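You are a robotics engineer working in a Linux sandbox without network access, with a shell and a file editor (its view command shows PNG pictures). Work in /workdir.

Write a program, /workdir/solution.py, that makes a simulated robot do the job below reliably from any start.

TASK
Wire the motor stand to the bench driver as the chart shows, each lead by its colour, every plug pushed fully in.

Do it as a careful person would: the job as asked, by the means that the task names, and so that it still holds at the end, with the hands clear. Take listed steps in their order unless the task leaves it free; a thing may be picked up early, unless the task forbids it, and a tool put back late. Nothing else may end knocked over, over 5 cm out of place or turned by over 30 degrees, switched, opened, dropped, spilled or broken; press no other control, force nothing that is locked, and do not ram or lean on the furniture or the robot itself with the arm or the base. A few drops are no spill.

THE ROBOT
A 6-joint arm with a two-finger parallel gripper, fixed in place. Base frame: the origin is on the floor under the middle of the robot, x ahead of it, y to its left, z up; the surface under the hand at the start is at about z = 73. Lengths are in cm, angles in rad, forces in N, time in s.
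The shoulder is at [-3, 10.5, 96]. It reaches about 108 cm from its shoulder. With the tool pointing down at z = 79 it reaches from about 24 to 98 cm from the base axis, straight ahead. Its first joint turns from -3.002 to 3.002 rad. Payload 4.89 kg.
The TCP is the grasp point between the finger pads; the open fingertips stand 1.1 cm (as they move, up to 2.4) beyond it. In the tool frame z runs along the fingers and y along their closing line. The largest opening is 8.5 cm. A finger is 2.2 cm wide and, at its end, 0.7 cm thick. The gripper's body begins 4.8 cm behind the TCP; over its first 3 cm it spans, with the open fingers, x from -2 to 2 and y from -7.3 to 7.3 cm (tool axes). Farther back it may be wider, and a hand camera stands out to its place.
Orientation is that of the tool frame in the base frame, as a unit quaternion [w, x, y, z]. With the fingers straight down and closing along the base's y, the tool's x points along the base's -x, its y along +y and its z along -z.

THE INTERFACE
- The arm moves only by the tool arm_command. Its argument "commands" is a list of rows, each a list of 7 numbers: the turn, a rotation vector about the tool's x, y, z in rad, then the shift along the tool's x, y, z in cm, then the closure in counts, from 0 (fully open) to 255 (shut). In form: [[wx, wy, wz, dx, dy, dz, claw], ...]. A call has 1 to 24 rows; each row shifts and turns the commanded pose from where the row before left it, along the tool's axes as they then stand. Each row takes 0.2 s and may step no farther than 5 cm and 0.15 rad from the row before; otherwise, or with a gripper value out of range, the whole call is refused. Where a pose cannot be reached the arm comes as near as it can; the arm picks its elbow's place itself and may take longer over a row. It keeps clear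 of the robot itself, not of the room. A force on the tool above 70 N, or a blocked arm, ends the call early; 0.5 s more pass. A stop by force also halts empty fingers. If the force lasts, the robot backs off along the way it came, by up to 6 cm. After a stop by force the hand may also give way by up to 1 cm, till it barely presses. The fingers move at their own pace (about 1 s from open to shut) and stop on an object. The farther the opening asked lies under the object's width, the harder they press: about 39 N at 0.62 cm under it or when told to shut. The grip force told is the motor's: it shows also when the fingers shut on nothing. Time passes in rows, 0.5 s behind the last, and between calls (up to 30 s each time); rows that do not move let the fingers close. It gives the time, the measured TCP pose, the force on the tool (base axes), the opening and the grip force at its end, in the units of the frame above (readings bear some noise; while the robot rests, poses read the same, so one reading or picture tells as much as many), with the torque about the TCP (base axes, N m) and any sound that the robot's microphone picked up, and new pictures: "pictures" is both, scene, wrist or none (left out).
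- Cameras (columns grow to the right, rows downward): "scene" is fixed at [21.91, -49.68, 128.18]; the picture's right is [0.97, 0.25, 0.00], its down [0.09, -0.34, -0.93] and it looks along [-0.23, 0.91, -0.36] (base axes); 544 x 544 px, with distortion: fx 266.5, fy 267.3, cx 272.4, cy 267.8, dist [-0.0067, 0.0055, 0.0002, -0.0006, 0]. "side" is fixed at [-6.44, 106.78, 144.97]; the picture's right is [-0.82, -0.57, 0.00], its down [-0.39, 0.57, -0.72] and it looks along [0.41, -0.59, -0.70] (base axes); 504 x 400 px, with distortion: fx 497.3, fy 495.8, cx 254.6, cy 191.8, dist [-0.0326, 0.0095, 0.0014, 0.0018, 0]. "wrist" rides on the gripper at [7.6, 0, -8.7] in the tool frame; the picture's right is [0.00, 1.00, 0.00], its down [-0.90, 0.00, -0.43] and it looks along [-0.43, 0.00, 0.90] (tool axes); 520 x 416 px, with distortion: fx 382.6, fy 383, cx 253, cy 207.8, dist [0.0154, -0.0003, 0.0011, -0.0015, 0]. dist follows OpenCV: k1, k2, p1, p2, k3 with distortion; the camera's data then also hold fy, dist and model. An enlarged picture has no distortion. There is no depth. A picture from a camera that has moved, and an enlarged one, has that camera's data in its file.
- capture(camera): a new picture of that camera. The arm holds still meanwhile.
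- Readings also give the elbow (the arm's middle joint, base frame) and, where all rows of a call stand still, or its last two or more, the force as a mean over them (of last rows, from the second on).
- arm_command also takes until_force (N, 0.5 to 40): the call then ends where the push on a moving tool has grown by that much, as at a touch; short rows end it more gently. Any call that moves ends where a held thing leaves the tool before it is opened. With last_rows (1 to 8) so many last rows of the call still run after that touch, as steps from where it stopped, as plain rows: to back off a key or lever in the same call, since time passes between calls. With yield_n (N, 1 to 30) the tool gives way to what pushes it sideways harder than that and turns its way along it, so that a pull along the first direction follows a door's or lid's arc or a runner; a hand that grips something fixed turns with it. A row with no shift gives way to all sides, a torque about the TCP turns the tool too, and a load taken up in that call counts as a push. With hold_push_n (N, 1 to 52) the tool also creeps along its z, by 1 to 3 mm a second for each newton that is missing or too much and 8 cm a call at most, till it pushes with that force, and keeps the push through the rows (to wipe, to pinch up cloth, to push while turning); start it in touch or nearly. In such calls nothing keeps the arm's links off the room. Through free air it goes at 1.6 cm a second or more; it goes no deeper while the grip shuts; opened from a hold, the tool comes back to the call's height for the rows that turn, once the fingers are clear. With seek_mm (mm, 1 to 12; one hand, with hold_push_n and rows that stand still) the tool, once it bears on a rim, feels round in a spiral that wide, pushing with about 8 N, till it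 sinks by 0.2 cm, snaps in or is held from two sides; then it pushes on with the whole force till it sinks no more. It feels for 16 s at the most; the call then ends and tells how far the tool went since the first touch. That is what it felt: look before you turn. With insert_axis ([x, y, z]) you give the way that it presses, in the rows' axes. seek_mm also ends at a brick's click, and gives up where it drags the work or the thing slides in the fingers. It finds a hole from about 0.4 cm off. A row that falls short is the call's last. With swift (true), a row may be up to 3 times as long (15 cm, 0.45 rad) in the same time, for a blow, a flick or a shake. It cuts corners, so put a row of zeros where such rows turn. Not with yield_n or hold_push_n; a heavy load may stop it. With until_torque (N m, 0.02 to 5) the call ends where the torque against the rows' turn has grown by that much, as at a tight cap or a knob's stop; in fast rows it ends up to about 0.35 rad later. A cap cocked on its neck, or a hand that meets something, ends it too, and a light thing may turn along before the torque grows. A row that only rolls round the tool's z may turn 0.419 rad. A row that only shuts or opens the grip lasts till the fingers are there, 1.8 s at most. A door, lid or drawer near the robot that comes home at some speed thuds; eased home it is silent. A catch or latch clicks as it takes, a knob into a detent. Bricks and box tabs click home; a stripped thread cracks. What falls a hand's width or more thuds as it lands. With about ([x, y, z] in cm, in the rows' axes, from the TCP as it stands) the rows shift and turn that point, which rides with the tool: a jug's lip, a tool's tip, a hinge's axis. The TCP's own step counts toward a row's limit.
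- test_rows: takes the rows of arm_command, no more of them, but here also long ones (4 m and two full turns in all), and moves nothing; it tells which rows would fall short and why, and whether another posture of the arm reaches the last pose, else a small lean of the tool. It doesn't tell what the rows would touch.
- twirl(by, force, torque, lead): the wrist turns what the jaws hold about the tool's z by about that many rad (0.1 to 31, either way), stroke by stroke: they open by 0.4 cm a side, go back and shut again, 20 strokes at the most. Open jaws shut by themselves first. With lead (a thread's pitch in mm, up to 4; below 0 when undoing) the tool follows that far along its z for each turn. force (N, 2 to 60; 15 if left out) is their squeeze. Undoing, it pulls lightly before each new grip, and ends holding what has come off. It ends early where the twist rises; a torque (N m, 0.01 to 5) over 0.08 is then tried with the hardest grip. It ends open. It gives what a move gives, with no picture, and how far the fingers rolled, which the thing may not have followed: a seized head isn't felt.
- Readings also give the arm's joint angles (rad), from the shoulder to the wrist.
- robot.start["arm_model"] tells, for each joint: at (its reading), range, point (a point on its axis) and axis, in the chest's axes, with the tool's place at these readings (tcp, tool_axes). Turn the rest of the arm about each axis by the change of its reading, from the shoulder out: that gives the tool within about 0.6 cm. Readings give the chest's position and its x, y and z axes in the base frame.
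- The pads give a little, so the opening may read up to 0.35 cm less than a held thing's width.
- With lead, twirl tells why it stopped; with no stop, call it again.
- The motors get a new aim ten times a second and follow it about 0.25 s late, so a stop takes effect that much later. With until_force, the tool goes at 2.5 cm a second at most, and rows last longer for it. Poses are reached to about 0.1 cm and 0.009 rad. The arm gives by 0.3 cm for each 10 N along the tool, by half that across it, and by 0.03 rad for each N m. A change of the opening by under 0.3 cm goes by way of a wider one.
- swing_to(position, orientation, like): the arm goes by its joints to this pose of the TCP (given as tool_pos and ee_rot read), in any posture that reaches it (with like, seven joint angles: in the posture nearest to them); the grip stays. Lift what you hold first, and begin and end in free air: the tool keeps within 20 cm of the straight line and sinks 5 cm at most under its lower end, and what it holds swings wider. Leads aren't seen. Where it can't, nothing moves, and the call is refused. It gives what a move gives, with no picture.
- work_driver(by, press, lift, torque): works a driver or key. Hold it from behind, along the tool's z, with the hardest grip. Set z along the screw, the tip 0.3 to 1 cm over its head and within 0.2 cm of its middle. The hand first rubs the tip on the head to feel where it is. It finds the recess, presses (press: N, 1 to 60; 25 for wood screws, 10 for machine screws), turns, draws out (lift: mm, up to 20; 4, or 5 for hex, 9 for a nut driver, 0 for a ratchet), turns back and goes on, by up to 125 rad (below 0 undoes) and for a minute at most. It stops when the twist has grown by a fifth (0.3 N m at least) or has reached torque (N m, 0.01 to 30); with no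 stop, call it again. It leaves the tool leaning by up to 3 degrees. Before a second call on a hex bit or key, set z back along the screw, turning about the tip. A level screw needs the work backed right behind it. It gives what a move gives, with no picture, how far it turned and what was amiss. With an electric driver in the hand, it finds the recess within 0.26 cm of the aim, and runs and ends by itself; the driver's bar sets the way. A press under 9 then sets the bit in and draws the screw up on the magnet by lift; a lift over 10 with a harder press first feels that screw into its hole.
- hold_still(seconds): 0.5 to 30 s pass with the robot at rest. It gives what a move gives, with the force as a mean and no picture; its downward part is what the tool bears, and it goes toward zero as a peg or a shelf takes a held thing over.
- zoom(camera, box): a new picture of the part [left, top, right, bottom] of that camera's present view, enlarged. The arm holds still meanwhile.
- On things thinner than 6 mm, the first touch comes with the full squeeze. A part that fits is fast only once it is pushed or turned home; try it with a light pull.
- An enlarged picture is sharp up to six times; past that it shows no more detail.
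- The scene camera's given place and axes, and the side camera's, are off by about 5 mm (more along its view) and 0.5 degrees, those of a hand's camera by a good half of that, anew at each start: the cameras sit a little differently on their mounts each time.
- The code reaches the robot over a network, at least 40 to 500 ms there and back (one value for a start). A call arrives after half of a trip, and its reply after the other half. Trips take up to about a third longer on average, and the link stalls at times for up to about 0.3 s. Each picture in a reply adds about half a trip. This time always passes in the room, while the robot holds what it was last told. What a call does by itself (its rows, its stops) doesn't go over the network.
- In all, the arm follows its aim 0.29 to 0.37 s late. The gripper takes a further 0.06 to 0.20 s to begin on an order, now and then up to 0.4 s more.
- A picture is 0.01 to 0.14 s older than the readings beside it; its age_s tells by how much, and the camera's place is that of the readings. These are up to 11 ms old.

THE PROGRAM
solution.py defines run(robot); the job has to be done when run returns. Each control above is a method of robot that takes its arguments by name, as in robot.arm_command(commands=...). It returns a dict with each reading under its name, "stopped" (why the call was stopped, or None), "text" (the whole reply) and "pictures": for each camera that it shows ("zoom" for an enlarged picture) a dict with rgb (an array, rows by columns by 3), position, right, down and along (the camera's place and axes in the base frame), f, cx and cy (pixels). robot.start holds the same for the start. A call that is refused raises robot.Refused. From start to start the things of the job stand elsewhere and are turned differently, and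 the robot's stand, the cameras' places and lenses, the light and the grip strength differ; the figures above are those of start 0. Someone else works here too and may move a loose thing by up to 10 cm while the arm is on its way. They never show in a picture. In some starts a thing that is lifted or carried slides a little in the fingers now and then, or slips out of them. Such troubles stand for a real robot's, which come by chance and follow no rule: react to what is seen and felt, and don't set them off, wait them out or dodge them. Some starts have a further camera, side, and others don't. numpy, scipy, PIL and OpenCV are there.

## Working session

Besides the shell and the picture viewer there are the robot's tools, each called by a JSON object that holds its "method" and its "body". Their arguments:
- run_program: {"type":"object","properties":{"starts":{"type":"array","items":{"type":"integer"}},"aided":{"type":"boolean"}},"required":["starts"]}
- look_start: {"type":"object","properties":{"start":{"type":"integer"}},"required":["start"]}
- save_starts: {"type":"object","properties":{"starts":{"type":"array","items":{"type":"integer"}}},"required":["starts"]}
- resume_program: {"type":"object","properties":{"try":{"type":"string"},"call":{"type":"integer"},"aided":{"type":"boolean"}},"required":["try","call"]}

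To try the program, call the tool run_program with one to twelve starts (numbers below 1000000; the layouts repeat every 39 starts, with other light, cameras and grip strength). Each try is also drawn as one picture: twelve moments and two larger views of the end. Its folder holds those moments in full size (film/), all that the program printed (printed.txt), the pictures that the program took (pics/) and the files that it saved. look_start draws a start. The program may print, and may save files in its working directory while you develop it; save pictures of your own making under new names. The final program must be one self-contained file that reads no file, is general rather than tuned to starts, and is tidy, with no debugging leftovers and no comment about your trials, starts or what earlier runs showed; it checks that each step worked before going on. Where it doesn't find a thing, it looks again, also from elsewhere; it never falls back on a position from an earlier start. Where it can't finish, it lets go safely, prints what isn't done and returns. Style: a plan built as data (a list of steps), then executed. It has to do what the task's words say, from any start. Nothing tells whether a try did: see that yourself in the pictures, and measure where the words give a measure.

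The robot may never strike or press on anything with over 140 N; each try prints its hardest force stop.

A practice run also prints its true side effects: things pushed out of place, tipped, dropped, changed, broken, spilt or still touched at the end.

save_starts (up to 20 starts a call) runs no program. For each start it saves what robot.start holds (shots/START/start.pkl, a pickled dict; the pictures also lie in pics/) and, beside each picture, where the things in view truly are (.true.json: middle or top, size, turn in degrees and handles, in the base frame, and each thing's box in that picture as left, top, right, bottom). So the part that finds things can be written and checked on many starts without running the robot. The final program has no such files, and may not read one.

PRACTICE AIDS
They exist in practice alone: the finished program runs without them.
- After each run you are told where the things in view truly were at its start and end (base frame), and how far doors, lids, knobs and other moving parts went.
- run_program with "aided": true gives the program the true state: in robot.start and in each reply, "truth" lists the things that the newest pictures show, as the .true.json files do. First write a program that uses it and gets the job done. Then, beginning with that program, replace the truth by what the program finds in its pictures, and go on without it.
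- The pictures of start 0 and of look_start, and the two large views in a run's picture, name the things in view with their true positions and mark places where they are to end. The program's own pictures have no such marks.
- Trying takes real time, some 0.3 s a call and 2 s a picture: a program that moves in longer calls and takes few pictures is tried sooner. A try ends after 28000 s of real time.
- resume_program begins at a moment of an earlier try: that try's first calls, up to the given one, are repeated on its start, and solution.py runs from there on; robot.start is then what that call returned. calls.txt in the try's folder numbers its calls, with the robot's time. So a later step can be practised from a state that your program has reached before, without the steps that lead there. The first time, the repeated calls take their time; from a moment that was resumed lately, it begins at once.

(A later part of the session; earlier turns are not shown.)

{"method": "run_program", "body": {"starts": [2,9,12], "aided": true}}

```text
start 2: the program ran to its end; ended at 196 s after 126 calls; force stops 0; side effects: none; picture: runs/017_start2/film.png
truly, at the start (base frame, cm): green lead middle [45.0, 50.7, 73.3]; green plug middle [44.6, 70.5, 73.6], turned -159.0 degrees; green plug middle [45.3, 30.9, 73.6], turned -136.0 degrees; grey lead middle [43.2, 44.1, 73.3]; grey plug middle [46.3, 63.5, 73.6], turned 84.0 degrees; grey plug middle [40.2, 24.6, 73.6], turned -40.0 degrees; yellow lead middle [33.4, 56.2, 73.3]; yellow plug middle [33.9, 76.0, 73.6], turned -92.0 degrees; yellow plug middle [32.9, 36.4, 73.6], turned -127.0 degrees; blue lead middle [29.0, 46.5, 73.3]; blue plug middle [27.9, 66.3, 73.6], turned -16.0 degrees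; blue plug middle [30.2, 26.7, 73.6], turned -124.0 degrees; dead battery middle [42.1, 9.0, 74.4], turned -82.0 degrees; white dome middle [47.1, -6.0, 83.6], turned -90.0 degrees; ball robot middle [47.1, -6.0, 79.0], turned -90.0 degrees
truly, at the end (base frame, cm): green lead middle [45.0, 50.7, 73.3]; green plug middle [44.6, 70.5, 73.6], turned -159.0 degrees; green plug middle [45.3, 30.9, 73.6], turned -136.0 degrees; grey lead middle [43.2, 44.1, 73.3]; grey plug middle [46.3, 63.5, 73.6], turned 84.0 degrees; grey plug middle [40.2, 24.6, 73.6], turned -40.0 degrees; yellow lead middle [33.4, 56.2, 73.3]; yellow plug middle [33.9, 76.0, 73.6], turned -72.0 degrees; yellow plug middle [32.9, 36.4, 73.6], turned -95.0 degrees; blue lead middle [28.8, 46.7, 73.3]; blue plug middle [27.5, 66.5, 73.6], turned 4.0 degrees; blue plug middle [30.2, 27.0, 73.6], turned -54.0 degrees; bearing carton middle [29.6, 90.5, 74.0], turned 7.0 degrees; sensor carton middle [16.6, 90.5, 73.9], turned -6.0 degrees; brown spares box right side middle [23.9, 98.0, 73.1], turned to 0.0 degrees (shut 90.0, open 0.0); brown spares box right back ear middle [32.9, 98.0, 73.1], turned to 0.0 degrees (shut 90.0, open 0.0)
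truly, parts that move: brown spares box right back ear turns from 90 (shut) to 0 (open) degrees: 0 at the start, 0 to 0 on the way, 0 at the end; brown spares box right side turns from 90 (shut) to 0 (open) degrees: 0 at the start, 0 to 0 on the way, 0 at the end; brown spares box right front ear turns from 90 (shut) to 0 (open) degrees: -0 at the start, -0 to -0 on the way, -0 at the end

start 9: the program ran to its end; ended at 232 s after 127 calls; force stops 0; side effects: none; picture: runs/017_start9/film.png
truly, at the start (base frame, cm): green lead middle [41.5, 65.4, 73.3]; green plug middle [43.2, 85.1, 73.6], turned -158.0 degrees; green plug middle [39.8, 45.7, 73.6], turned -139.0 degrees; grey lead middle [35.8, 63.0, 73.3]; grey plug middle [38.0, 82.6, 73.6], turned -34.0 degrees; grey plug middle [33.6, 43.5, 73.6], turned -124.0 degrees; yellow lead middle [30.9, 53.7, 73.3]; yellow plug middle [31.4, 73.5, 73.6], turned -92.0 degrees; yellow plug middle [30.4, 33.9, 73.6], turned -127.0 degrees; blue lead middle [26.5, 62.8, 73.3]; blue plug middle [27.3, 82.6, 73.6], turned -21.0 degrees; blue plug middle [25.6, 43.0, 73.6], turned -130.0 degrees; dead battery middle [37.1, 19.0, 74.4], turned -82.0 degrees
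truly, at the end (base frame, cm): green lead middle [41.5, 65.4, 73.3]; green plug middle [43.2, 85.1, 73.6], turned -158.0 degrees; green plug middle [39.8, 45.7, 73.6], turned -139.0 degrees; grey lead middle [35.8, 63.0, 73.3]; grey plug middle [38.0, 82.6, 73.6], turned -34.0 degrees; grey plug middle [33.6, 43.5, 73.6], turned -124.0 degrees; yellow lead middle [30.9, 53.7, 73.3]; yellow plug middle [31.4, 73.5, 73.6], turned -124.0 degrees; yellow plug middle [30.4, 33.9, 73.6], turned -128.0 degrees; blue lead middle [26.4, 62.8, 73.3]; blue plug middle [27.3, 82.5, 73.6], turned -4.0 degrees; blue plug middle [25.6, 43.1, 73.6], turned 49.0 degrees; bearing carton middle [24.6, 100.5, 74.0], turned 7.0 degrees; sensor carton middle [11.6, 100.5, 73.9], turned -6.0 degrees; brown spares box right back ear middle [27.9, 108.0, 73.1], turned to 0.0 degrees (shut 90.0, open 0.0); brown spares box right side middle [18.9, 108.0, 73.1], turned to 0.0 degrees (shut 90.0, open 0.0)
truly, parts that move: brown spares box right back ear turns from 90 (shut) to 0 (open) degrees: 0 at the start, 0 to 0 on the way, 0 at the end; brown spares box right side turns from 90 (shut) to 0 (open) degrees: 0 at the start, 0 to 0 on the way, 0 at the end

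start 12: the program ran to its end; ended at 183 s after 102 calls; force stops 0; side effects: none; picture: runs/017_start12/film.png
truly, at the start (base frame, cm): green lead middle [51.1, 60.8, 73.3]; green plug middle [49.8, 80.6, 73.6], turned -149.0 degrees; green plug middle [52.5, 41.1, 73.6], turned -131.0 degrees; grey lead middle [43.7, 50.3, 73.3]; grey plug middle [44.8, 69.9, 73.6], turned -31.0 degrees; grey plug middle [42.5, 30.6, 73.6], turned -121.0 degrees; yellow lead middle [39.4, 51.9, 73.3]; yellow plug middle [39.6, 71.7, 73.6], turned -91.0 degrees; yellow plug middle [39.2, 32.1, 73.6], turned -126.0 degrees; blue lead middle [34.9, 59.0, 73.3]; blue plug middle [34.6, 78.8, 73.6], turned -18.0 degrees; blue plug middle [35.2, 39.2, 73.6], turned -127.0 degrees; dead battery middle [47.1, 14.0, 74.4], turned -82.0 degrees; white dome middle [52.1, -1.0, 83.6], turned -90.0 degrees; ball robot middle [52.1, -1.0, 79.0], turned -90.0 degrees
truly, at the end (base frame, cm): green lead middle [51.1, 60.8, 73.3]; green plug middle [49.8, 80.6, 73.6], turned -149.0 degrees; green plug middle [52.5, 41.1, 73.6], turned -131.0 degrees; grey lead middle [43.7, 50.3, 73.3]; grey plug middle [44.8, 69.9, 73.6], turned -33.0 degrees; grey plug middle [42.5, 30.6, 73.6], turned -120.0 degrees; yellow lead middle [39.4, 51.9, 73.3]; yellow plug middle [39.6, 71.7, 73.6], turned -69.0 degrees; yellow plug middle [39.2, 32.1, 73.6], turned -72.0 degrees; blue lead middle [34.9, 59.1, 73.3]; blue plug middle [34.7, 78.9, 73.6], turned -22.0 degrees; blue plug middle [35.2, 39.2, 73.6], turned -89.0 degrees; bearing carton middle [34.6, 95.5, 74.0], turned 7.0 degrees; sensor carton middle [21.6, 95.5, 73.9], turned -6.0 degrees; brown spares box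 right back ear middle [37.9, 103.0, 73.1], turned to 0.0 degrees (shut 90.0, open 0.0); brown spares box right side middle [28.9, 103.0, 73.1], turned to 0.0 degrees (shut 90.0, open 0.0)
truly, parts that move: brown spares box right back ear turns from 90 (shut) to 0 (open) degrees: 0 at the start, 0 to 0 on the way, 0 at the end; brown spares box right lid wing turns from 90 (shut) to 0 (open) degrees: 0 at the start, 0 to 0 on the way, 0 at the end; brown spares box right side turns from 90 (shut) to 0 (open) degrees: 0 at the start, 0 to 0 on the way, 0 at the end
```

```bash
cd /workdir/runs; grep -h RES 017_*/log.txt | cut -d']' -f2-
```

```text
 RES cable touch 0.36 [0.7 0.3 0.7]
 RES cable touch 0.37 [-0.9  0.5  1.9]
 RES cable touch 0.41 [0.6 1.  0.8]
 RES sweep tip 0.38 [-0.02 -1.6   0.  ] [ 0.01  0.14 -0.03]
 RES sweep tip 0.53 [0.03 1.5  0.  ] [-0.07  0.18 -0.13]
 RES sweep tip 0.68 [ 0.02 -1.6   0.  ] [-0.01 -0.17  0.  ]
 RES sweep tip 0.71 [0.03 1.6  0.  ] [-0.22 -0.06  0.12]
 RES sweep tip 0.85 [-0.09 -1.2   0.  ] [-1.61 -0.19  3.52]
 RES sweep tip 0.84 [0.06 1.2  0.  ] [ 1.16 -0.34  2.67]
 RES cable touch 0.37 [0.9 0.9 0.6]
 RES cable touch 0.42 [0.1 0.2 2.1]
 RES cable touch 0.39 [ 0.3 -0.2  0.7]
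 RES shut tip 0.36 0.37 w 1.17 1.17 F 37 [0.  0.  1.9]
 RES shut tip 0.45 0.45 w 1.18 1.18 F 37 [0. 0. 2.]
 RES shut tip 0.60 0.60 w 1.22 1.22 F 37 [0.  0.  1.9]
 RES shut tip 0.75 0.75 w 1.11 1.11 F 36 [ 0.09 -0.11  2.  ]
 RES shut tip 0.85 1.18 w 0.01 0.01 F 26 [0.01 0.1  0.  ]
 RES shut tip 0.93 1.19 w 0.02 0.02 F 27 [ 0.1  -0.01  0.  ]
 RES cable touch 0.44 [-1.5  0.3  1.8]
 RES cable touch 0.42 [-0.8 -0.2  0.5]
 RES cable touch 1.28 [-0.4  0.   0.3]
 RES light tip 0.37 0.33 w 1.20 1.20 F 3 [ 0.01 -0.2   2.2 ]
 RES light tip 0.48 0.39 w 1.20 1.20 F 3 [-0.2  -0.01  2.2 ]
 RES light tip 0.61 0.61 w 1.20 1.20 F 4 [-0.1  -0.01  2.  ]
 RES light tip 0.69 0.72 w 1.19 1.19 F 3 [ 0.01 -0.1   1.9 ]
 RES light tip 0.80 0.81 w 1.13 1.13 F 1 [0.  0.  2.1]
 RES light tip 0.85 0.85 w 1.13 1.13 F 0 [0. 0. 0.]
```

```bash
cd /workdir/dev; ls -la; cat mk.sh; wc -l p*.py dbg.py; cat p1.py
```

```text
total 168
drwxr-xr-x 3 agent agent  4096 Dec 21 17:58 .
drwxr-xr-x 8 agent agent  4096 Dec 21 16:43 ..
-rw-r--r-- 1 agent agent  2426 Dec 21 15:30 base.py
-rw-r--r-- 1 agent agent  6195 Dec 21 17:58 dbg.py
-rw-r--r-- 1 agent agent   953 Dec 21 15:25 geo.py
-rw-r--r-- 1 agent agent  1372 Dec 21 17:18 lib.py
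-rwxr-xr-x 1 agent agent   304 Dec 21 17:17 mk.sh
drwxr-xr-x 2 agent agent  4096 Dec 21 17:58 old
-rw-r--r-- 1 agent agent 15128 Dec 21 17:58 p1.py
-rw-r--r-- 1 agent agent 14715 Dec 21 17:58 p2.py
-rw-r--r-- 1 agent agent  6445 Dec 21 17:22 p3.py
-rw-r--r-- 1 agent agent 26810 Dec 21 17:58 p4.py
-rw-r--r-- 1 agent agent  2655 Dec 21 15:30 t1.py
-rw-r--r-- 1 agent agent   588 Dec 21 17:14 t10.py
-rw-r--r-- 1 agent agent  1071 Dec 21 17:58 t11.py
-rw-r--r-- 1 agent agent   182 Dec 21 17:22 t12.py
-rw-r--r-- 1 agent agent  1326 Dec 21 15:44 t2.py
-rw-r--r-- 1 agent agent   659 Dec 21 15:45 t3.py
-rw-r--r-- 1 agent agent   836 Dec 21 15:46 t4.py
-rw-r--r-- 1 agent agent  1431 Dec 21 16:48 t5.py
-rw-r--r-- 1 agent agent  1081 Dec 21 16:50 t6.py
-rw-r--r-- 1 agent agent   418 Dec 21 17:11 t7.py
-rw-r--r-- 1 agent agent   849 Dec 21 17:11 t8.py
-rw-r--r-- 1 agent agent   977 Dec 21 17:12 t9.py
-rw-r--r-- 1 agent agent   591 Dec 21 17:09 x1.py
-rw-r--r-- 1 agent agent  1586 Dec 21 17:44 x2.py
-rw-r--r-- 1 agent agent  1920 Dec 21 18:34 x3.py
-rw-r--r-- 1 agent agent  3755 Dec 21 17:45 x4.py
#!/bin/bash
cd /workdir/dev
if [ "$1" = final ]; then cat p1.py p2.py p3.py p4.py > ../solution.py; else cat p1.py p2.py p3.py p4.py dbg.py $1 > ../solution.py; fi
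cd /workdir/tmp && python3 -c "
import sys; sys.dont_write_bytecode=True; sys.path.insert(0,'..'); import solution" && wc -l ../solution.py
  381 p1.py
  274 p2.py
  132 p3.py
  548 p4.py
  118 dbg.py
 1453 total
"""Wire the motor stand to the bench driver as the chart shows, each lead by its colour.

The hand camera finds the sockets, calibrates itself on them and reads the chart. The wiring
becomes a list of steps, one for each plug, which is then worked off. Lengths are in cm, angles
in rad and forces in N.
"""
from dataclasses import astuple, dataclass, replace
from functools import cache
from typing import Callable

import cv2
import numpy as np
from scipy import ndimage
from scipy.optimize import least_squares
from scipy.spatial.distance import cdist
from scipy.spatial.transform import Rotation

UP = np.array([0.0, 0.0, 1.0])
COLOURS = ("grey", "green", "yellow", "blue")

# The boxes. Sockets are named from left to right, as one faces them.
SOCKET_NAMES = {"driver": ("AUX", "U", "V", "W", "ANGLE"), "stand": ("ANGLE", "A", "B", "C")}
GREY_SOCKETS = ("AUX", "ANGLE")
SOCKET_PITCH = 3.5
SOCKET_HEIGHT = 4.0
BOX_MARGIN = 2.0
BOX_DEPTH = 8.0
BOX_HEIGHT = 8.0
ROUGH_BENCH_Z = 73.0

# The leads. Places on a plug count back from the front of its body.
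PLUG_RADIUS = 0.6
BODY_LENGTH = 3.0
PLUG_TAIL = 3.85
PIN_LENGTH = {"grey": 1.4, "green": 1.6, "yellow": 1.6, "blue": 1.6}

# The hand.
CAMERA_PLACE = np.array([7.6, 0.0, -8.7])
CAMERA_TILT = np.radians(25.5)
FINGERTIP = 2.37
WIDE_OPEN = 8.7
ASTRIDE = 2.1
SHUT = 0.0
# From the fingertips up, with the fingers nearly shut: the tool's z, and the half sizes in x and y.
HAND_OUTLINE = ((2.37, 1.1, 1.8), (1.6, 1.1, 2.4), (-1.5, 1.4, 2.6), (-2.5, 1.45, 4.4), (-4.0, 1.95, 5.2),
                (-7.3, 1.95, 6.7), (-10.3, 3.8, 4.0), (-22.0, 4.2, 4.2))
HAND_FITTINGS = (((6.3, -1.6, -12.0), (10.0, 1.6, -8.3)), ((-5.4, -1.8, -12.0), (-3.0, 1.8, -8.4)))

# The arm.
WRIST_LENGTH = 24.2
WRIST_ASIDE = 13.4
WRIST_AHEAD = 10.0
ARM_REACH = 80.5
BODY_RADIUS = 33.0
WRIST_TURN = 2.9


class Trouble(Exception):
    """A step did not work out."""


# ---------------------------------------------------------------- geometry

def heading(yaw):
    return np.array([np.cos(yaw), np.sin(yaw), 0.0])


def bearing(vector):
    return np.arctan2(vector[..., 1], vector[..., 0])


def wrap(angle):
    return (angle + np.pi) % (2 * np.pi) - np.pi


def frame(yaw, pitch=0.0):
    """Axes ahead, left and up, turned by yaw and with the nose raised by pitch."""
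    yaw, pitch = np.broadcast_arrays(yaw, pitch)
    cy, sy, cp, sp = np.cos(yaw), np.sin(yaw), np.cos(pitch), np.sin(pitch)
    rows = [[cy * cp, -sy, -cy * sp], [sy * cp, cy, -sy * sp], [sp, 0 * sp, cp]]
    return np.moveaxis(np.array(rows), (0, 1), (-2, -1))


def grid(*axes):
    return np.stack(np.meshgrid(*axes, indexing="ij"), axis=-1)


def spread(half, step):
    count = int(round(half / step))
    return np.arange(-count, count + 1) * step


def corners(low, high):
    return grid(*np.transpose([low, high])).reshape(-1, 3)


def disc(radius):
    size = 2 * int(round(radius)) + 1
    return cv2.getStructuringElement(cv2.MORPH_ELLIPSE, (size, size))


@dataclass(frozen=True)
class Pose:
    """The tool with its camera behind, facing yaw; lean tips the fingers forward, roll to the left."""
    position: np.ndarray
    yaw: float
    lean: float = 0.0
    roll: float = 0.0

    @property
    def axes(self):
        cos, sin = np.cos(self.roll), np.sin(self.roll)
        return frame(self.yaw, self.lean) @ [[-1, 0, 0], [0, cos, sin], [0, sin, -cos]]

    def shifted(self, by):
        return replace(self, position=self.position + by)

    def towards(self, other, share):
        return Pose(*(a + share * (b - a) for a, b in zip(astuple(self), astuple(other))))

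    @staticmethod
    def placing(tool_point, at, *angles):
        """The pose that brings a point of the tool frame to a place."""
        return Pose(at - Pose(at, *angles).axes @ tool_point, *angles)

    @staticmethod
    def viewing(target, distance, yaw, slant, lead=0.0):
        """The camera sees the target slant from the vertical, with its axis lead farther ahead."""
        eye = target + distance * (np.cos(slant) * UP - np.sin(slant) * heading(yaw))
        return Pose.placing(CAMERA_PLACE, eye, yaw, slant + lead - CAMERA_TILT)


@dataclass(frozen=True)
class Box:
    """A box: the middle of its row of sockets, and the heading that leads into them."""
    name: str
    middle: np.ndarray
    yaw: float

    @property
    def half_width(self):
        return (len(SOCKET_NAMES[self.name]) - 1) * SOCKET_PITCH / 2 + BOX_MARGIN

    @property
    def sockets(self):
        names = SOCKET_NAMES[self.name]
        left = heading(self.yaw + np.pi / 2)
        return [Socket(self.name, name, self.middle + left * SOCKET_PITCH * ((len(names) - 1) / 2 - k), self.yaw)
                for k, name in enumerate(names)]


@dataclass(frozen=True, eq=False)
class Socket:
    box: str
    name: str
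    place: np.ndarray
    yaw: float

    def __str__(self):
        return f"{self.box} {self.name}"


@dataclass(frozen=True, eq=False)
class Plug:
    """A plug: the middle of its body's front, and where its pin points."""
    colour: str
    front: np.ndarray
    yaw: float
    pitch: float = 0.0
    score: float = 0.0

    @property
    def axis(self):
        return frame(self.yaw, self.pitch)[:, 0]

    def behind(self, distance):
        return self.front - distance * self.axis


# ---------------------------------------------------------------- pictures

class View:
    """A picture of the hand camera, placed by the tool's reading and the camera's mount."""

    def __init__(self, picture, tool_position, mount, fingers):
        self.rgb = np.asarray(picture["rgb"], np.float32)
        self.lens = np.array([[picture["f"], 0, picture["cx"]],
                              [0, picture.get("fy", picture["f"]), picture["cy"]], [0, 0, 1.0]])
        self.dist = np.asarray(picture.get("dist", np.zeros(5)), float)
        self.told_axes = np.array([picture["right"], picture["down"], picture["along"]], float).T
        self.tool_position = tool_position
        self.fingers = fingers
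        self.set_mount(mount)

    def set_mount(self, mount):
        self.position = self.tool_position + self.told_axes @ mount[:3]
        self.axes = self.told_axes @ Rotation.from_rotvec(mount[3:]).as_matrix()

    def project(self, points):
        local = (points - self.position) @ self.axes
        depth = np.maximum(local[..., 2], 0.1)
        x, y = np.clip(local[..., 0] / depth, -2, 2), np.clip(local[..., 1] / depth, -2, 2)
        k1, k2, p1, p2, _ = self.dist
        r2 = x * x + y * y
        gain = 1 + k1 * r2 + k2 * r2 * r2
        u = x * gain + 2 * p1 * x * y + p2 * (r2 + 2 * x * x)
        v = y * gain + 2 * p2 * x * y + p1 * (r2 + 2 * y * y)
        return np.stack([u, v], axis=-1) * np.diag(self.lens)[:2] + self.lens[:2, 2]

    def outline(self, points):
        """The convex outline of points, as a mask."""
        mask = np.zeros(self.rgb.shape[:2], np.uint8)
        cv2.fillConvexPoly(mask, cv2.convexHull(self.project(points).round().astype(np.int32)), 1)
        return mask > 0

    def unhidden(self):
        """The pixels that the fingers leave free."""
        return ~(self.outline(self.fingers[0]) | self.outline(self.fingers[1]))

    def sample(self, image, points):
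        return lookup(image, self.project(points))


def lookup(image, pixels):
    """The image at pixels, given in an array of at least three dimensions; zero outside of it."""
    flat = pixels.reshape(-1, pixels.shape[-2], 2).astype(np.float32)
    image = np.asarray(image, np.float32)
    parts = [cv2.remap(image, flat[k:k + 30000], None, cv2.INTER_LINEAR) for k in range(0, len(flat), 30000)]
    return np.concatenate(parts).reshape(pixels.shape[:-1] + image.shape[2:])


# ---------------------------------------------------------------- sockets

def socket_template(grey, step):
    radius = np.linalg.norm(grid(spread(1.05, step), spread(1.05, step)), axis=-1)
    collar = 0.6 if grey else 0.1
    shades = np.interp(radius, [0.18, 0.24, 0.27, 0.32, 0.77, 0.83], [0.1, 0.8, 0.8, collar, collar, 1.0])
    return shades.astype(np.float32)


def upright_patch(middle, yaw, half_width, half_height, step):
    offsets = grid(spread(half_height, step), spread(half_width, step))
    return middle + offsets[..., :1] * UP + offsets[..., 1:] * heading(yaw + np.pi / 2)


def find_boxes(view, yaw):
    """Sweeps an upright plane through the picture for rows of sockets; gives the boxes by name."""
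    step, reach = 0.07, 42.0
    shade = view.rgb.mean(axis=2)
    origin = np.append(view.position[:2], ROUGH_BENCH_Z + SOCKET_HEIGHT)
    templates = [socket_template(grey, step) for grey in (False, True)]
    scores, places = [], []
    for ahead in np.arange(10.0, 55.0, 0.15):
        patch = upright_patch(origin + ahead * heading(yaw), yaw, reach, 1.05, step)
        strip = view.sample(shade, patch)
        scores.append([cv2.matchTemplate(strip, t, cv2.TM_CCOEFF_NORMED)[0] for t in templates])
        places.append(patch[len(patch) // 2, len(patch) // 2:][:len(scores[0][0])])
    dark, grey = np.moveaxis(np.nan_to_num(scores), 1, 0)
    places = np.array(places)

    best = np.maximum(dark, grey)
    peaks = (best > 0.72) & (best == ndimage.maximum_filter(best, (11, 21)))
    darks, greys = places[peaks & (dark > grey)], places[peaks & (grey > dark)]
    boxes = {}
    for middle in darks:
        for left in darks:
            across = left - middle
            row_yaw = np.arctan2(across[1], across[0]) - np.pi / 2
            if abs(np.linalg.norm(across) - SOCKET_PITCH) > 0.4 or abs(wrap(row_yaw - yaw)) > 0.7:
                continue

            def has(points, count):
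                return len(points) > 0 and cdist([middle + count * across], points).min() < 0.4 * abs(count)

            if has(darks, -1) and has(greys, 2):
                name = "driver" if has(greys, -2) else "stand"
                boxes[name] = Box(name, middle if name == "driver" else middle + across / 2, wrap(row_yaw))
    return boxes


def spot_socket(view, socket, reach=1.2):
    """The pixel of an empty socket's middle, sought round where it is expected, or None."""
    step = 0.03
    patch = upright_patch(socket.place, socket.yaw, reach + 1.05, reach + 1.05, step)
    template = socket_template(socket.name in GREY_SOCKETS, step)
    score = cv2.matchTemplate(view.sample(view.rgb.mean(axis=2), patch), template, cv2.TM_CCOEFF_NORMED)
    row, column = np.unravel_index(np.argmax(score), score.shape)
    if score[row, column] < 0.85 or min(row, column) == 0 or max(row, column) == len(score) - 1:
        return None
    if view.sample(view.unhidden(), patch)[row:row + len(template), column:column + len(template)].min() < 0.5:
        return None

    def summit(before, peak, after):
        return 0.5 * (before - after) / min(before - 2 * peak + after, -1e-9)

    up = (row + summit(*score[row - 1:row + 2, column]) - len(score) // 2) * step
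    left = (column + summit(*score[row, column - 1:column + 2]) - len(score) // 2) * step
    return view.project(socket.place + up * UP + left * heading(socket.yaw + np.pi / 2))


def calibrate(views, boxes, mount):
    """Fits the camera's mount and both boxes to the sockets seen; gives them and the misfit in pixels."""
    sockets = [s for box in boxes for s in box.sockets]
    seen = [(view, k, spot_socket(view, socket)) for view in views for k, socket in enumerate(sockets)]
    seen = [sighting for sighting in seen if sighting[2] is not None]
    if any(sum(sockets[k].box == box.name for _, k, _ in seen) < 8 for box in boxes):
        raise Trouble("too few sockets are in view")

    def unpack(x):
        return [Box(box.name, x[6 + 4 * k:9 + 4 * k], x[9 + 4 * k]) for k, box in enumerate(boxes)]

    def misfit(x):
        for view in views:
            view.set_mount(x[:6])
        places = [s.place for box in unpack(x) for s in box.sockets]
        errors = [view.project(places[k]) - pixel for view, k, pixel in seen]
        return np.concatenate(errors + [(x[:6] - mount) / [1, 1, 1, 0.02, 0.02, 0.02]])

    guess = np.concatenate([mount] + [np.append(box.middle, box.yaw) for box in boxes])
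    fit = least_squares(misfit, guess, loss="soft_l1", f_scale=0.5, x_scale="jac")
    return fit.x[:6], unpack(fit.x), np.median(np.abs(misfit(fit.x)))


# ---------------------------------------------------------------- chart

def chart_dots(view, faintest):
    """The chart's row of socket dots, from left to right as one faces it, or None."""
    darkest = cv2.GaussianBlur(view.rgb.min(axis=2), (0, 0), 0.7)
    paper = cv2.morphologyEx(darkest, cv2.MORPH_CLOSE, disc(15))
    ink = (darkest < faintest * paper).astype(np.uint8)
    depth = cv2.GaussianBlur(cv2.distanceTransform(ink, cv2.DIST_L2, 5), (0, 0), 1.0)
    _, _, stats, centres = cv2.connectedComponentsWithStats((depth > 3.8).astype(np.uint8))
    dots = centres[stats[:, 2:4].max(axis=1) < 16]
    count = sum(len(names) for names in SOCKET_NAMES.values())
    split = len(SOCKET_NAMES["driver"]) - 1
    for first in dots:
        for last in dots:
            length = np.linalg.norm(last - first)
            if first[0] - last[0] < 120:
                continue
            along = (last - first) / length
            ahead, aside = (dots - first) @ along, (dots - first) @ [along[1], -along[0]]
            row = np.flatnonzero((np.abs(aside) < 3) & (ahead > -1) & (ahead < length + 1))
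            if len(row) != count:
                continue
            row = row[np.argsort(ahead[row])]
            gaps = np.diff(ahead[row])
            even = np.delete(gaps, split)
            if 15 < even.max() < 1.3 * even.min() and 1.3 < gaps[split] / even.mean() < 3:
                return dots[row]
    return None


def read_chart(view):
    """For each colour its socket on the stand and on the driver, or None if the chart is not clear."""
    rows = (chart_dots(view, faintest) for faintest in (0.7, 0.8, 0.88, 0.6))
    dots = next((row for row in rows if row is not None), None)
    if dots is None:
        return None
    right = (dots[-1] - dots[0]) / np.linalg.norm(dots[-1] - dots[0])
    below = np.array([-right[1], right[0]])
    pitch = np.median(np.linalg.norm(np.diff(dots, axis=0), axis=1))
    offsets = grid(np.linspace(0.56, 0.66, 4), spread(0.3, 0.02)) * pitch
    labels = [(box, name) for box in ("driver", "stand") for name in SOCKET_NAMES[box]]
    wiring = {}
    for dot, label in zip(dots, labels):
        profile = lookup(view.rgb, dot + offsets[..., :1] * below + offsets[..., 1:] * right).mean(axis=0)
        paper = profile[np.argmax(profile.min(axis=1))]
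        red, green, blue = line = profile[np.argmin(profile.min(axis=1))] / np.maximum(paper, 1)
        if line.min() > 0.88:
            continue
        if line.max() < 1.3 * line.min():
            colour = "grey"
        elif blue > max(red, green):
            colour = "blue"
        else:
            colour = "green" if green > red else "yellow"
        wiring.setdefault(colour, []).append(label)
    complete = all([box for box, _ in wiring.get(colour, [])] == ["driver", "stand"] for colour in COLOURS)
    return wiring if complete else None
```

```bash
cd /workdir/dev; cat p2.py
```

```text
# ---------------------------------------------------------------- the bench

def ramp(value, low, high):
    return np.clip((value - low) / (high - low), 0, 1)


def tints(rgb):
    """Red and blue, each against green, on a log scale: the same in light and in shade."""
    level = np.log(rgb + 6)
    return level[..., [0, 2]] - level[..., [1]]


def lead_colours(rgb, on_bench):
    """For each pixel, how surely it shows each of COLOURS, and lastly anything but the bench."""
    rgb = cv2.GaussianBlur(rgb, (0, 0), 0.6)
    tint, clipped = tints(rgb), rgb > 248
    sound = on_bench[..., None] & ~(clipped[..., [0, 2]] | clipped[..., [1]])
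    ground = np.array([np.median(tint[..., k][sound[..., k] if sound[..., k].mean() > 0.1 * on_bench.mean() else on_bench])
                       for k in range(2)])
    for tolerance in (0.06, 0.04):
        bare = sound * (np.linalg.norm((tint - ground) * sound, axis=2, keepdims=True) < tolerance).astype(np.float32)
        ground = (cv2.blur(tint * bare, (61, 61)) + 0.01 * ground) / (cv2.blur(bare, (61, 61)) + 0.01)
    red, blue = np.moveaxis(tint - ground, 2, 0)
    # A clipped channel may be brighter than it reads, so it is no sign of a lead.
    red = np.where(clipped[..., 1], np.minimum(red, 0), red)
    blue = np.where(clipped[..., 2], np.maximum(blue, -np.maximum(red, 0)), blue)
    is_green = ramp(np.minimum(-red, -blue), 0.12, 0.35)
    is_yellow = ramp(-blue, 0.3, 0.55) * ramp(red, -0.14, -0.02)
    is_blue = ramp(blue - red, 0.16, 0.34) * ramp(blue, 0.02, 0.08) * ramp(-red, -0.05, 0.02)
    is_grey = ramp(np.minimum(red, -1.5 * blue), 0.03, 0.07) * ramp(np.hypot(red, blue), 0.38, 0.3)
    is_grey *= ramp(2.2 * red + blue, -0.04, 0.02)
    is_grey *= 1 - cv2.dilate(ramp(-blue, 0.33, 0.45).astype(np.float32), disc(2))
    layers = [is_grey, is_green, is_yellow, is_blue]
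    return np.dstack(layers + [np.max(layers + [ramp(np.hypot(red, blue), 0.15, 0.35)], axis=0)])


class Bench:
    """What is known of the bench, on a grid of cells laid out from the front of the boxes."""
    CELL = 0.1
    CORNER = np.array([-36.0, -56.0])
    SHAPE = (480, 1020)

    def __init__(self, boxes):
        self.boxes = boxes
        self.sockets = {(s.box, s.name): s for box in boxes for s in box.sockets}
        self.yaw = float(np.mean([box.yaw for box in boxes]))
        self.origin = np.mean([s.place for s in self.sockets.values()], axis=0) - SOCKET_HEIGHT * UP
        self.seated = {}
        cells = grid(np.arange(self.SHAPE[0]), np.arange(self.SHAPE[1])) * self.CELL + self.CORNER
        self.places = self.at(cells[..., 0], cells[..., 1], PLUG_RADIUS)
        self.top = (np.abs(cells[..., 0] + 10) < 9) & (np.abs(cells[..., 1]) < 22)

    @property
    def z(self):
        return self.origin[2]

    def at(self, ahead, left, up=0.0):
        return self.origin + np.stack(np.broadcast_arrays(ahead, left, up), axis=-1) @ frame(self.yaw).T

    def local(self, points):
        return (points - self.origin) @ frame(self.yaw)

    def read(self, layer, points):
        """A layer of the grid at points, which come in an array of at least two dimensions."""
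        cells = (self.local(points)[..., :2] - self.CORNER) / self.CELL
        return lookup(layer, cells[None, ..., ::-1])[0]

    def distance_to(self, mask):
        return cv2.distanceTransform((~mask).astype(np.uint8), cv2.DIST_L2, 5) * self.CELL

    def solids(self):
        """The boxes, what stands on them, the chart and the seated plugs: (origin, yaw, low, high)."""
        solids = [(self.origin, self.yaw, (BOX_DEPTH + 1, -23, 0), (30, 23, 27))]
        for box in self.boxes:
            foot, half = box.middle - SOCKET_HEIGHT * UP, box.half_width
            solids.append((foot, box.yaw, (0, -half, 0), (BOX_DEPTH, half, BOX_HEIGHT)))
            solids.append((foot, box.yaw, (1.2, 2 - half, 0), (BOX_DEPTH, half - 2, BOX_HEIGHT + 4)))
        for socket in self.seated:
            solids.append((socket.place, socket.yaw, (-PLUG_TAIL, -0.7, -0.7), (0, 0.7, 0.7)))
        return solids

    def clearance(self, points):
        """The distance from each point to the nearest solid."""
        gaps = []
        for origin, yaw, low, high in self.solids():
            local = (points - origin) @ frame(yaw)
            gaps.append(np.linalg.norm(local - np.clip(local, low, high), axis=-1))
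        return np.min(gaps, axis=0)

    def colours(self, view):
        """The lead colours in a picture, and the pixels where nothing stands before the bench."""
        free = view.unhidden()
        for origin, yaw, low, high in self.solids()[1:]:
            free &= ~view.outline(origin + corners(np.subtract(low, 0.12), np.add(high, 0.12)) @ frame(yaw).T)
        pixels = view.project(self.places[::2, ::2][self.top[::2, ::2]])
        inside = np.all((pixels > 0) & (pixels < free.shape[::-1]), axis=1)
        on_bench = np.zeros(free.shape, np.uint8)
        if inside.sum() > 2:
            cv2.fillConvexPoly(on_bench, cv2.convexHull(pixels[inside].astype(np.int32)), 1)
        on_bench = free & (on_bench > 0)
        if on_bench.sum() < 1000:
            return np.zeros(free.shape + (len(COLOURS) + 1,), np.float32), on_bench
        return lead_colours(view.rgb, on_bench), free

    def overlook(self, views):
        """Lays pictures onto the grid, each cell from the camera that sees it most steeply."""
        layers = np.zeros(self.SHAPE + (len(COLOURS) + 1,), np.float32)
        steepness = np.zeros(self.SHAPE)
        for view in views:
            colours, free = self.colours(view)
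            pixels = view.project(self.places)
            offset = np.linalg.norm(self.places[..., :2] - view.position[:2], axis=-1)
            steep = (lookup(free, pixels) > 0.99) / (offset + 1)
            better = steep > steepness
            layers[better] = lookup(colours, pixels)[better]
            steepness[better] = steep[better]
        return Overview(self, layers, steepness > 0)

    def learn_top(self, overview):
        """The bench's top is the convex outline of the bare surface before the boxes."""
        bare = overview.seen & (overview.anything < 0.3)
        bare = cv2.morphologyEx(bare.astype(np.uint8), cv2.MORPH_OPEN, disc(8))
        _, wholes = cv2.connectedComponents(cv2.dilate(bare, disc(5)))
        whole = np.bincount(wholes[self.top & (bare > 0)], minlength=1).argmax()
        cells = np.argwhere((wholes == whole) & (bare > 0))[:, ::-1].astype(np.int32)
        top = np.zeros(self.SHAPE, np.uint8)
        cv2.fillConvexPoly(top, cv2.convexHull(cells), 1)
        self.top = cv2.erode(top, disc(4)) > 0


class Overview:
    """The leads on the bench, as seen at one time."""

    def __init__(self, bench, layers, seen):
        self.bench, self.seen = bench, seen
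        self.anything = layers[..., -1]
        self.things = (self.anything > 0.5) & bench.top
        self.layers = layers
        self.plugs = cache(self.find_plugs)
        self.lumps = cache(self.find_lumps)

    def layer(self, colour):
        return self.layers[..., COLOURS.index(colour)] * self.bench.top

    def find_plugs(self, colour):
        """The loose plugs of a colour, the surest first."""
        own = self.layer(colour)
        others = np.max([self.layer(other) for other in COLOURS if other != colour], axis=0)
        stack = np.dstack([own, others, own if colour == "grey" else self.layer("yellow")])
        thick = cv2.filter2D(own, -1, disc(5) / disc(5).sum())
        seeds = np.argwhere((thick > 0.62) & (thick == cv2.dilate(thick, disc(12))))
        tried, found = [], []
        for seed in sorted(map(tuple, seeds), key=lambda cell: -thick[cell]):
            place = self.bench.places[seed]
            if len(tried) < 10 and all(np.linalg.norm(place - other) > 1.2 for other in tried):
                tried.append(place)
                found.append(self.match_plug(colour, stack, place))
        plugs = []
        for plug in sorted(found, key=lambda p: -p.score):
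            if plug.score > 0.55 and all(np.linalg.norm(plug.behind(1.5) - p.behind(1.5)) > 1.2 for p in plugs):
                plugs.append(plug)
        return plugs

    def others(self, colour):
        return self.things & (self.layer(colour) < 0.25)

    def find_lumps(self, colour):
        """What is thicker than a cable, and no part of this lead."""
        return cv2.morphologyEx(self.others(colour).astype(np.uint8), cv2.MORPH_OPEN, disc(4)) > 0

    def finger_place(self, colour, point, yaw, side):
        """How far to one side of a plug a fingertip finds bare bench, with nothing but cable between, or None."""
        aside = np.arange(0.85, 3.6, Bench.CELL)
        places = point + grid(spread(1.2, Bench.CELL), side * aside, [0.0])[:, :, 0] @ frame(yaw).T
        things, lumps = (self.bench.read(layer, places).mean(axis=0) for layer in (self.things, self.lumps(colour)))
        for edge in (ASTRIDE / 2, 0.9, 1.3, 1.55, 1.8, 2.05, 2.3):
            if things[(aside > edge - 0.1) & (aside < edge + 0.85)].mean() < 0.025 and lumps[aside < edge + 1.1].mean() < 0.04:
                return edge
        return None

    def match_plug(self, colour, stack, near):
        """The best fit of a plug's pattern with its body near a place."""
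        step = Bench.CELL
        ahead, aside = np.moveaxis(grid(spread(4.8, step) - 1.5, spread(1.3, step)), 2, 0)
        pattern = np.zeros(ahead.shape + (3,), np.float32)
        for start, end, inner, outer, weights in (
                (-2.85, -0.05, 0.0, 0.55, (0.7, 0.3, 0)),       # body
                (-3.0, 0.0, 0.75, 1.15, (-0.6, 0, 0)),          # beside the body
                (0.15, 0.75, 0.35, 0.75, (-0.3, 0, 0)),         # beside the pin
                (-4.0, -3.2, 0.45, 0.85, (-0.2, 0, 0)),         # beside the sleeve
                (-6.0, -3.0, 0.0, 0.25, (0.2, 0.1, 0)),         # cable
                (0.25, 1.25, 0.0, 0.15, (0, 0, 0.1)),           # pin
                (2.0, 3.2, 0.0, 0.45, (-0.3, 0, 0))):           # beyond the pin
            zone = (ahead > start) & (ahead < end) & (np.abs(aside) >= inner) & (np.abs(aside) < outer)
            pattern[zone] += np.array(weights) / zone.sum()
        offsets = grid(spread(4.8 + 1.5, step), spread(1.3 + 0.5, step), [0.0])[:, :, 0]

        def best_at(yaw):
            places = near + offsets @ frame(yaw).T
            score = cv2.matchTemplate(self.bench.read(stack, places), pattern, cv2.TM_CCORR)
            weight = np.exp((score - score.max()) / 0.01)
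            rows, columns = ahead.shape[0] // 2, ahead.shape[1] // 2
            middle = np.average(places[rows:-rows, columns:-columns], axis=(0, 1), weights=weight)
            return Plug(colour, middle + 1.5 * heading(yaw), wrap(yaw), 0.0, float(score.max()))

        rough = max((best_at(yaw) for yaw in np.arange(0, 2 * np.pi, 0.12)), key=lambda p: p.score)
        return max((best_at(rough.yaw + turn) for turn in spread(0.1, 0.02)), key=lambda p: p.score)


# ---------------------------------------------------------------- a plug from close by

def plug_contour(view, plug, hidden):
    """Points on a plug's outline in its own axes, the outline's normals in the picture, and weights."""
    pin = PIN_LENGTH[plug.colour]
    angles = (np.arange(8) + 0.5) * np.pi / 4
    profiles = ([(0, 0.65), (-2.7, 0.65), (-BODY_LENGTH, 0.46)],
                [(-BODY_LENGTH, 0.36), (-PLUG_TAIL, 0.27)],
                [(0, 0.21), (pin - 0.2, 0.21), (pin, 0.08)],
                [(-PLUG_TAIL, 0.25), (-PLUG_TAIL - 1, 0.35)])
    parts = [np.array([(s, r * np.cos(a), r * np.sin(a)) for s, r in profile for a in angles]) for profile in profiles]

    def pixels(points):
        return view.project(plug.front + points @ frame(plug.yaw, plug.pitch).T).astype(np.float32)

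    hulls = [cv2.convexHull(pixels(part), returnPoints=False)[:, 0] for part in parts]
    outlines = [pixels(part[hull]) for part, hull in zip(parts, hulls)]
    points, normals, weights = [], [], []
    for k in range(3):
        rim = parts[k][hulls[k]]
        for a, b in zip(rim, np.roll(rim, -1, axis=0)):
            edge = pixels(b) - pixels(a)
            lengthwise = abs(a[0] - b[0]) > 0.5
            count = int(np.ceil(np.linalg.norm(b - a) / (0.2 if lengthwise else 0.08)))
            for point in a + np.outer((np.arange(count) + 0.5) / count, b - a):
                pixel = tuple(map(float, pixels(point)))
                inside = any(cv2.pointPolygonTest(outlines[j], pixel, False) >= 0 for j in range(4) if j != k)
                if not inside and not hidden[0] < point[0] < hidden[1]:
                    points.append(point)
                    normals.append(np.array([edge[1], -edge[0]]) / max(np.linalg.norm(edge), 1e-6))
                    weights.append(2.0 if k == 2 and not lengthwise else 1.0)
    return np.array(points), np.array(normals), np.array(weights) / np.sum(weights)


def outline_match(view, contour, fronts, axes, blur):
    """For many poses of a plug, how much of its outline lies on edges of the picture."""
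    points, normals, weights = contour
    width = max(blur * view.lens[0, 0] / np.linalg.norm(fronts[0] - view.position), 0.8)
    level = np.log(view.rgb.mean(axis=2, keepdims=True) + 10)
    features = cv2.GaussianBlur(np.dstack([level, 1.5 * tints(view.rgb)]), (0, 0), 0.7 * width)
    pixels = view.project(fronts[:, None] + points @ axes.transpose(0, 2, 1))
    change = lookup(features, pixels + width * normals) - lookup(features, pixels - width * normals)
    contrast = np.linalg.norm(change, axis=2)
    return (contrast / (contrast + 0.2)) @ weights


def fit_plug(views, guess, doubt, hidden=(0, 0)):
    """Moves a plug till its outline lies on the pictures' edges.

    The doubt is given as ahead, left, up, yaw and pitch; hidden is a stretch of the plug that is left out.
    """
    random = np.random.default_rng(0)
    plug, best = guess, np.zeros((1, 5))
    for scale, blur, count in ((1.0, 0.1, 8000), (0.25, 0.05, 3000), (0.1, 0.025, 2000), (0.03, 0.015, 1500)):
        trials = np.vstack([best, best[random.integers(len(best), size=count)] + scale * random.normal(size=(count, 5))])
        moves = trials * doubt
        fronts = guess.front + moves[:, :3] @ frame(guess.yaw).T
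        yaws, pitches = guess.yaw + moves[:, 3], guess.pitch + moves[:, 4]
        scores = np.mean([outline_match(view, plug_contour(view, plug, hidden), fronts, frame(yaws, pitches), blur)
                          for view in views], axis=0)
        order = np.argsort(0.004 * np.sum(trials ** 2, axis=1) - scores)[:40]
        best, top = trials[order], order[0]
        plug = Plug(guess.colour, fronts[top], yaws[top], pitches[top], float(scores[top]))
    return plug
```

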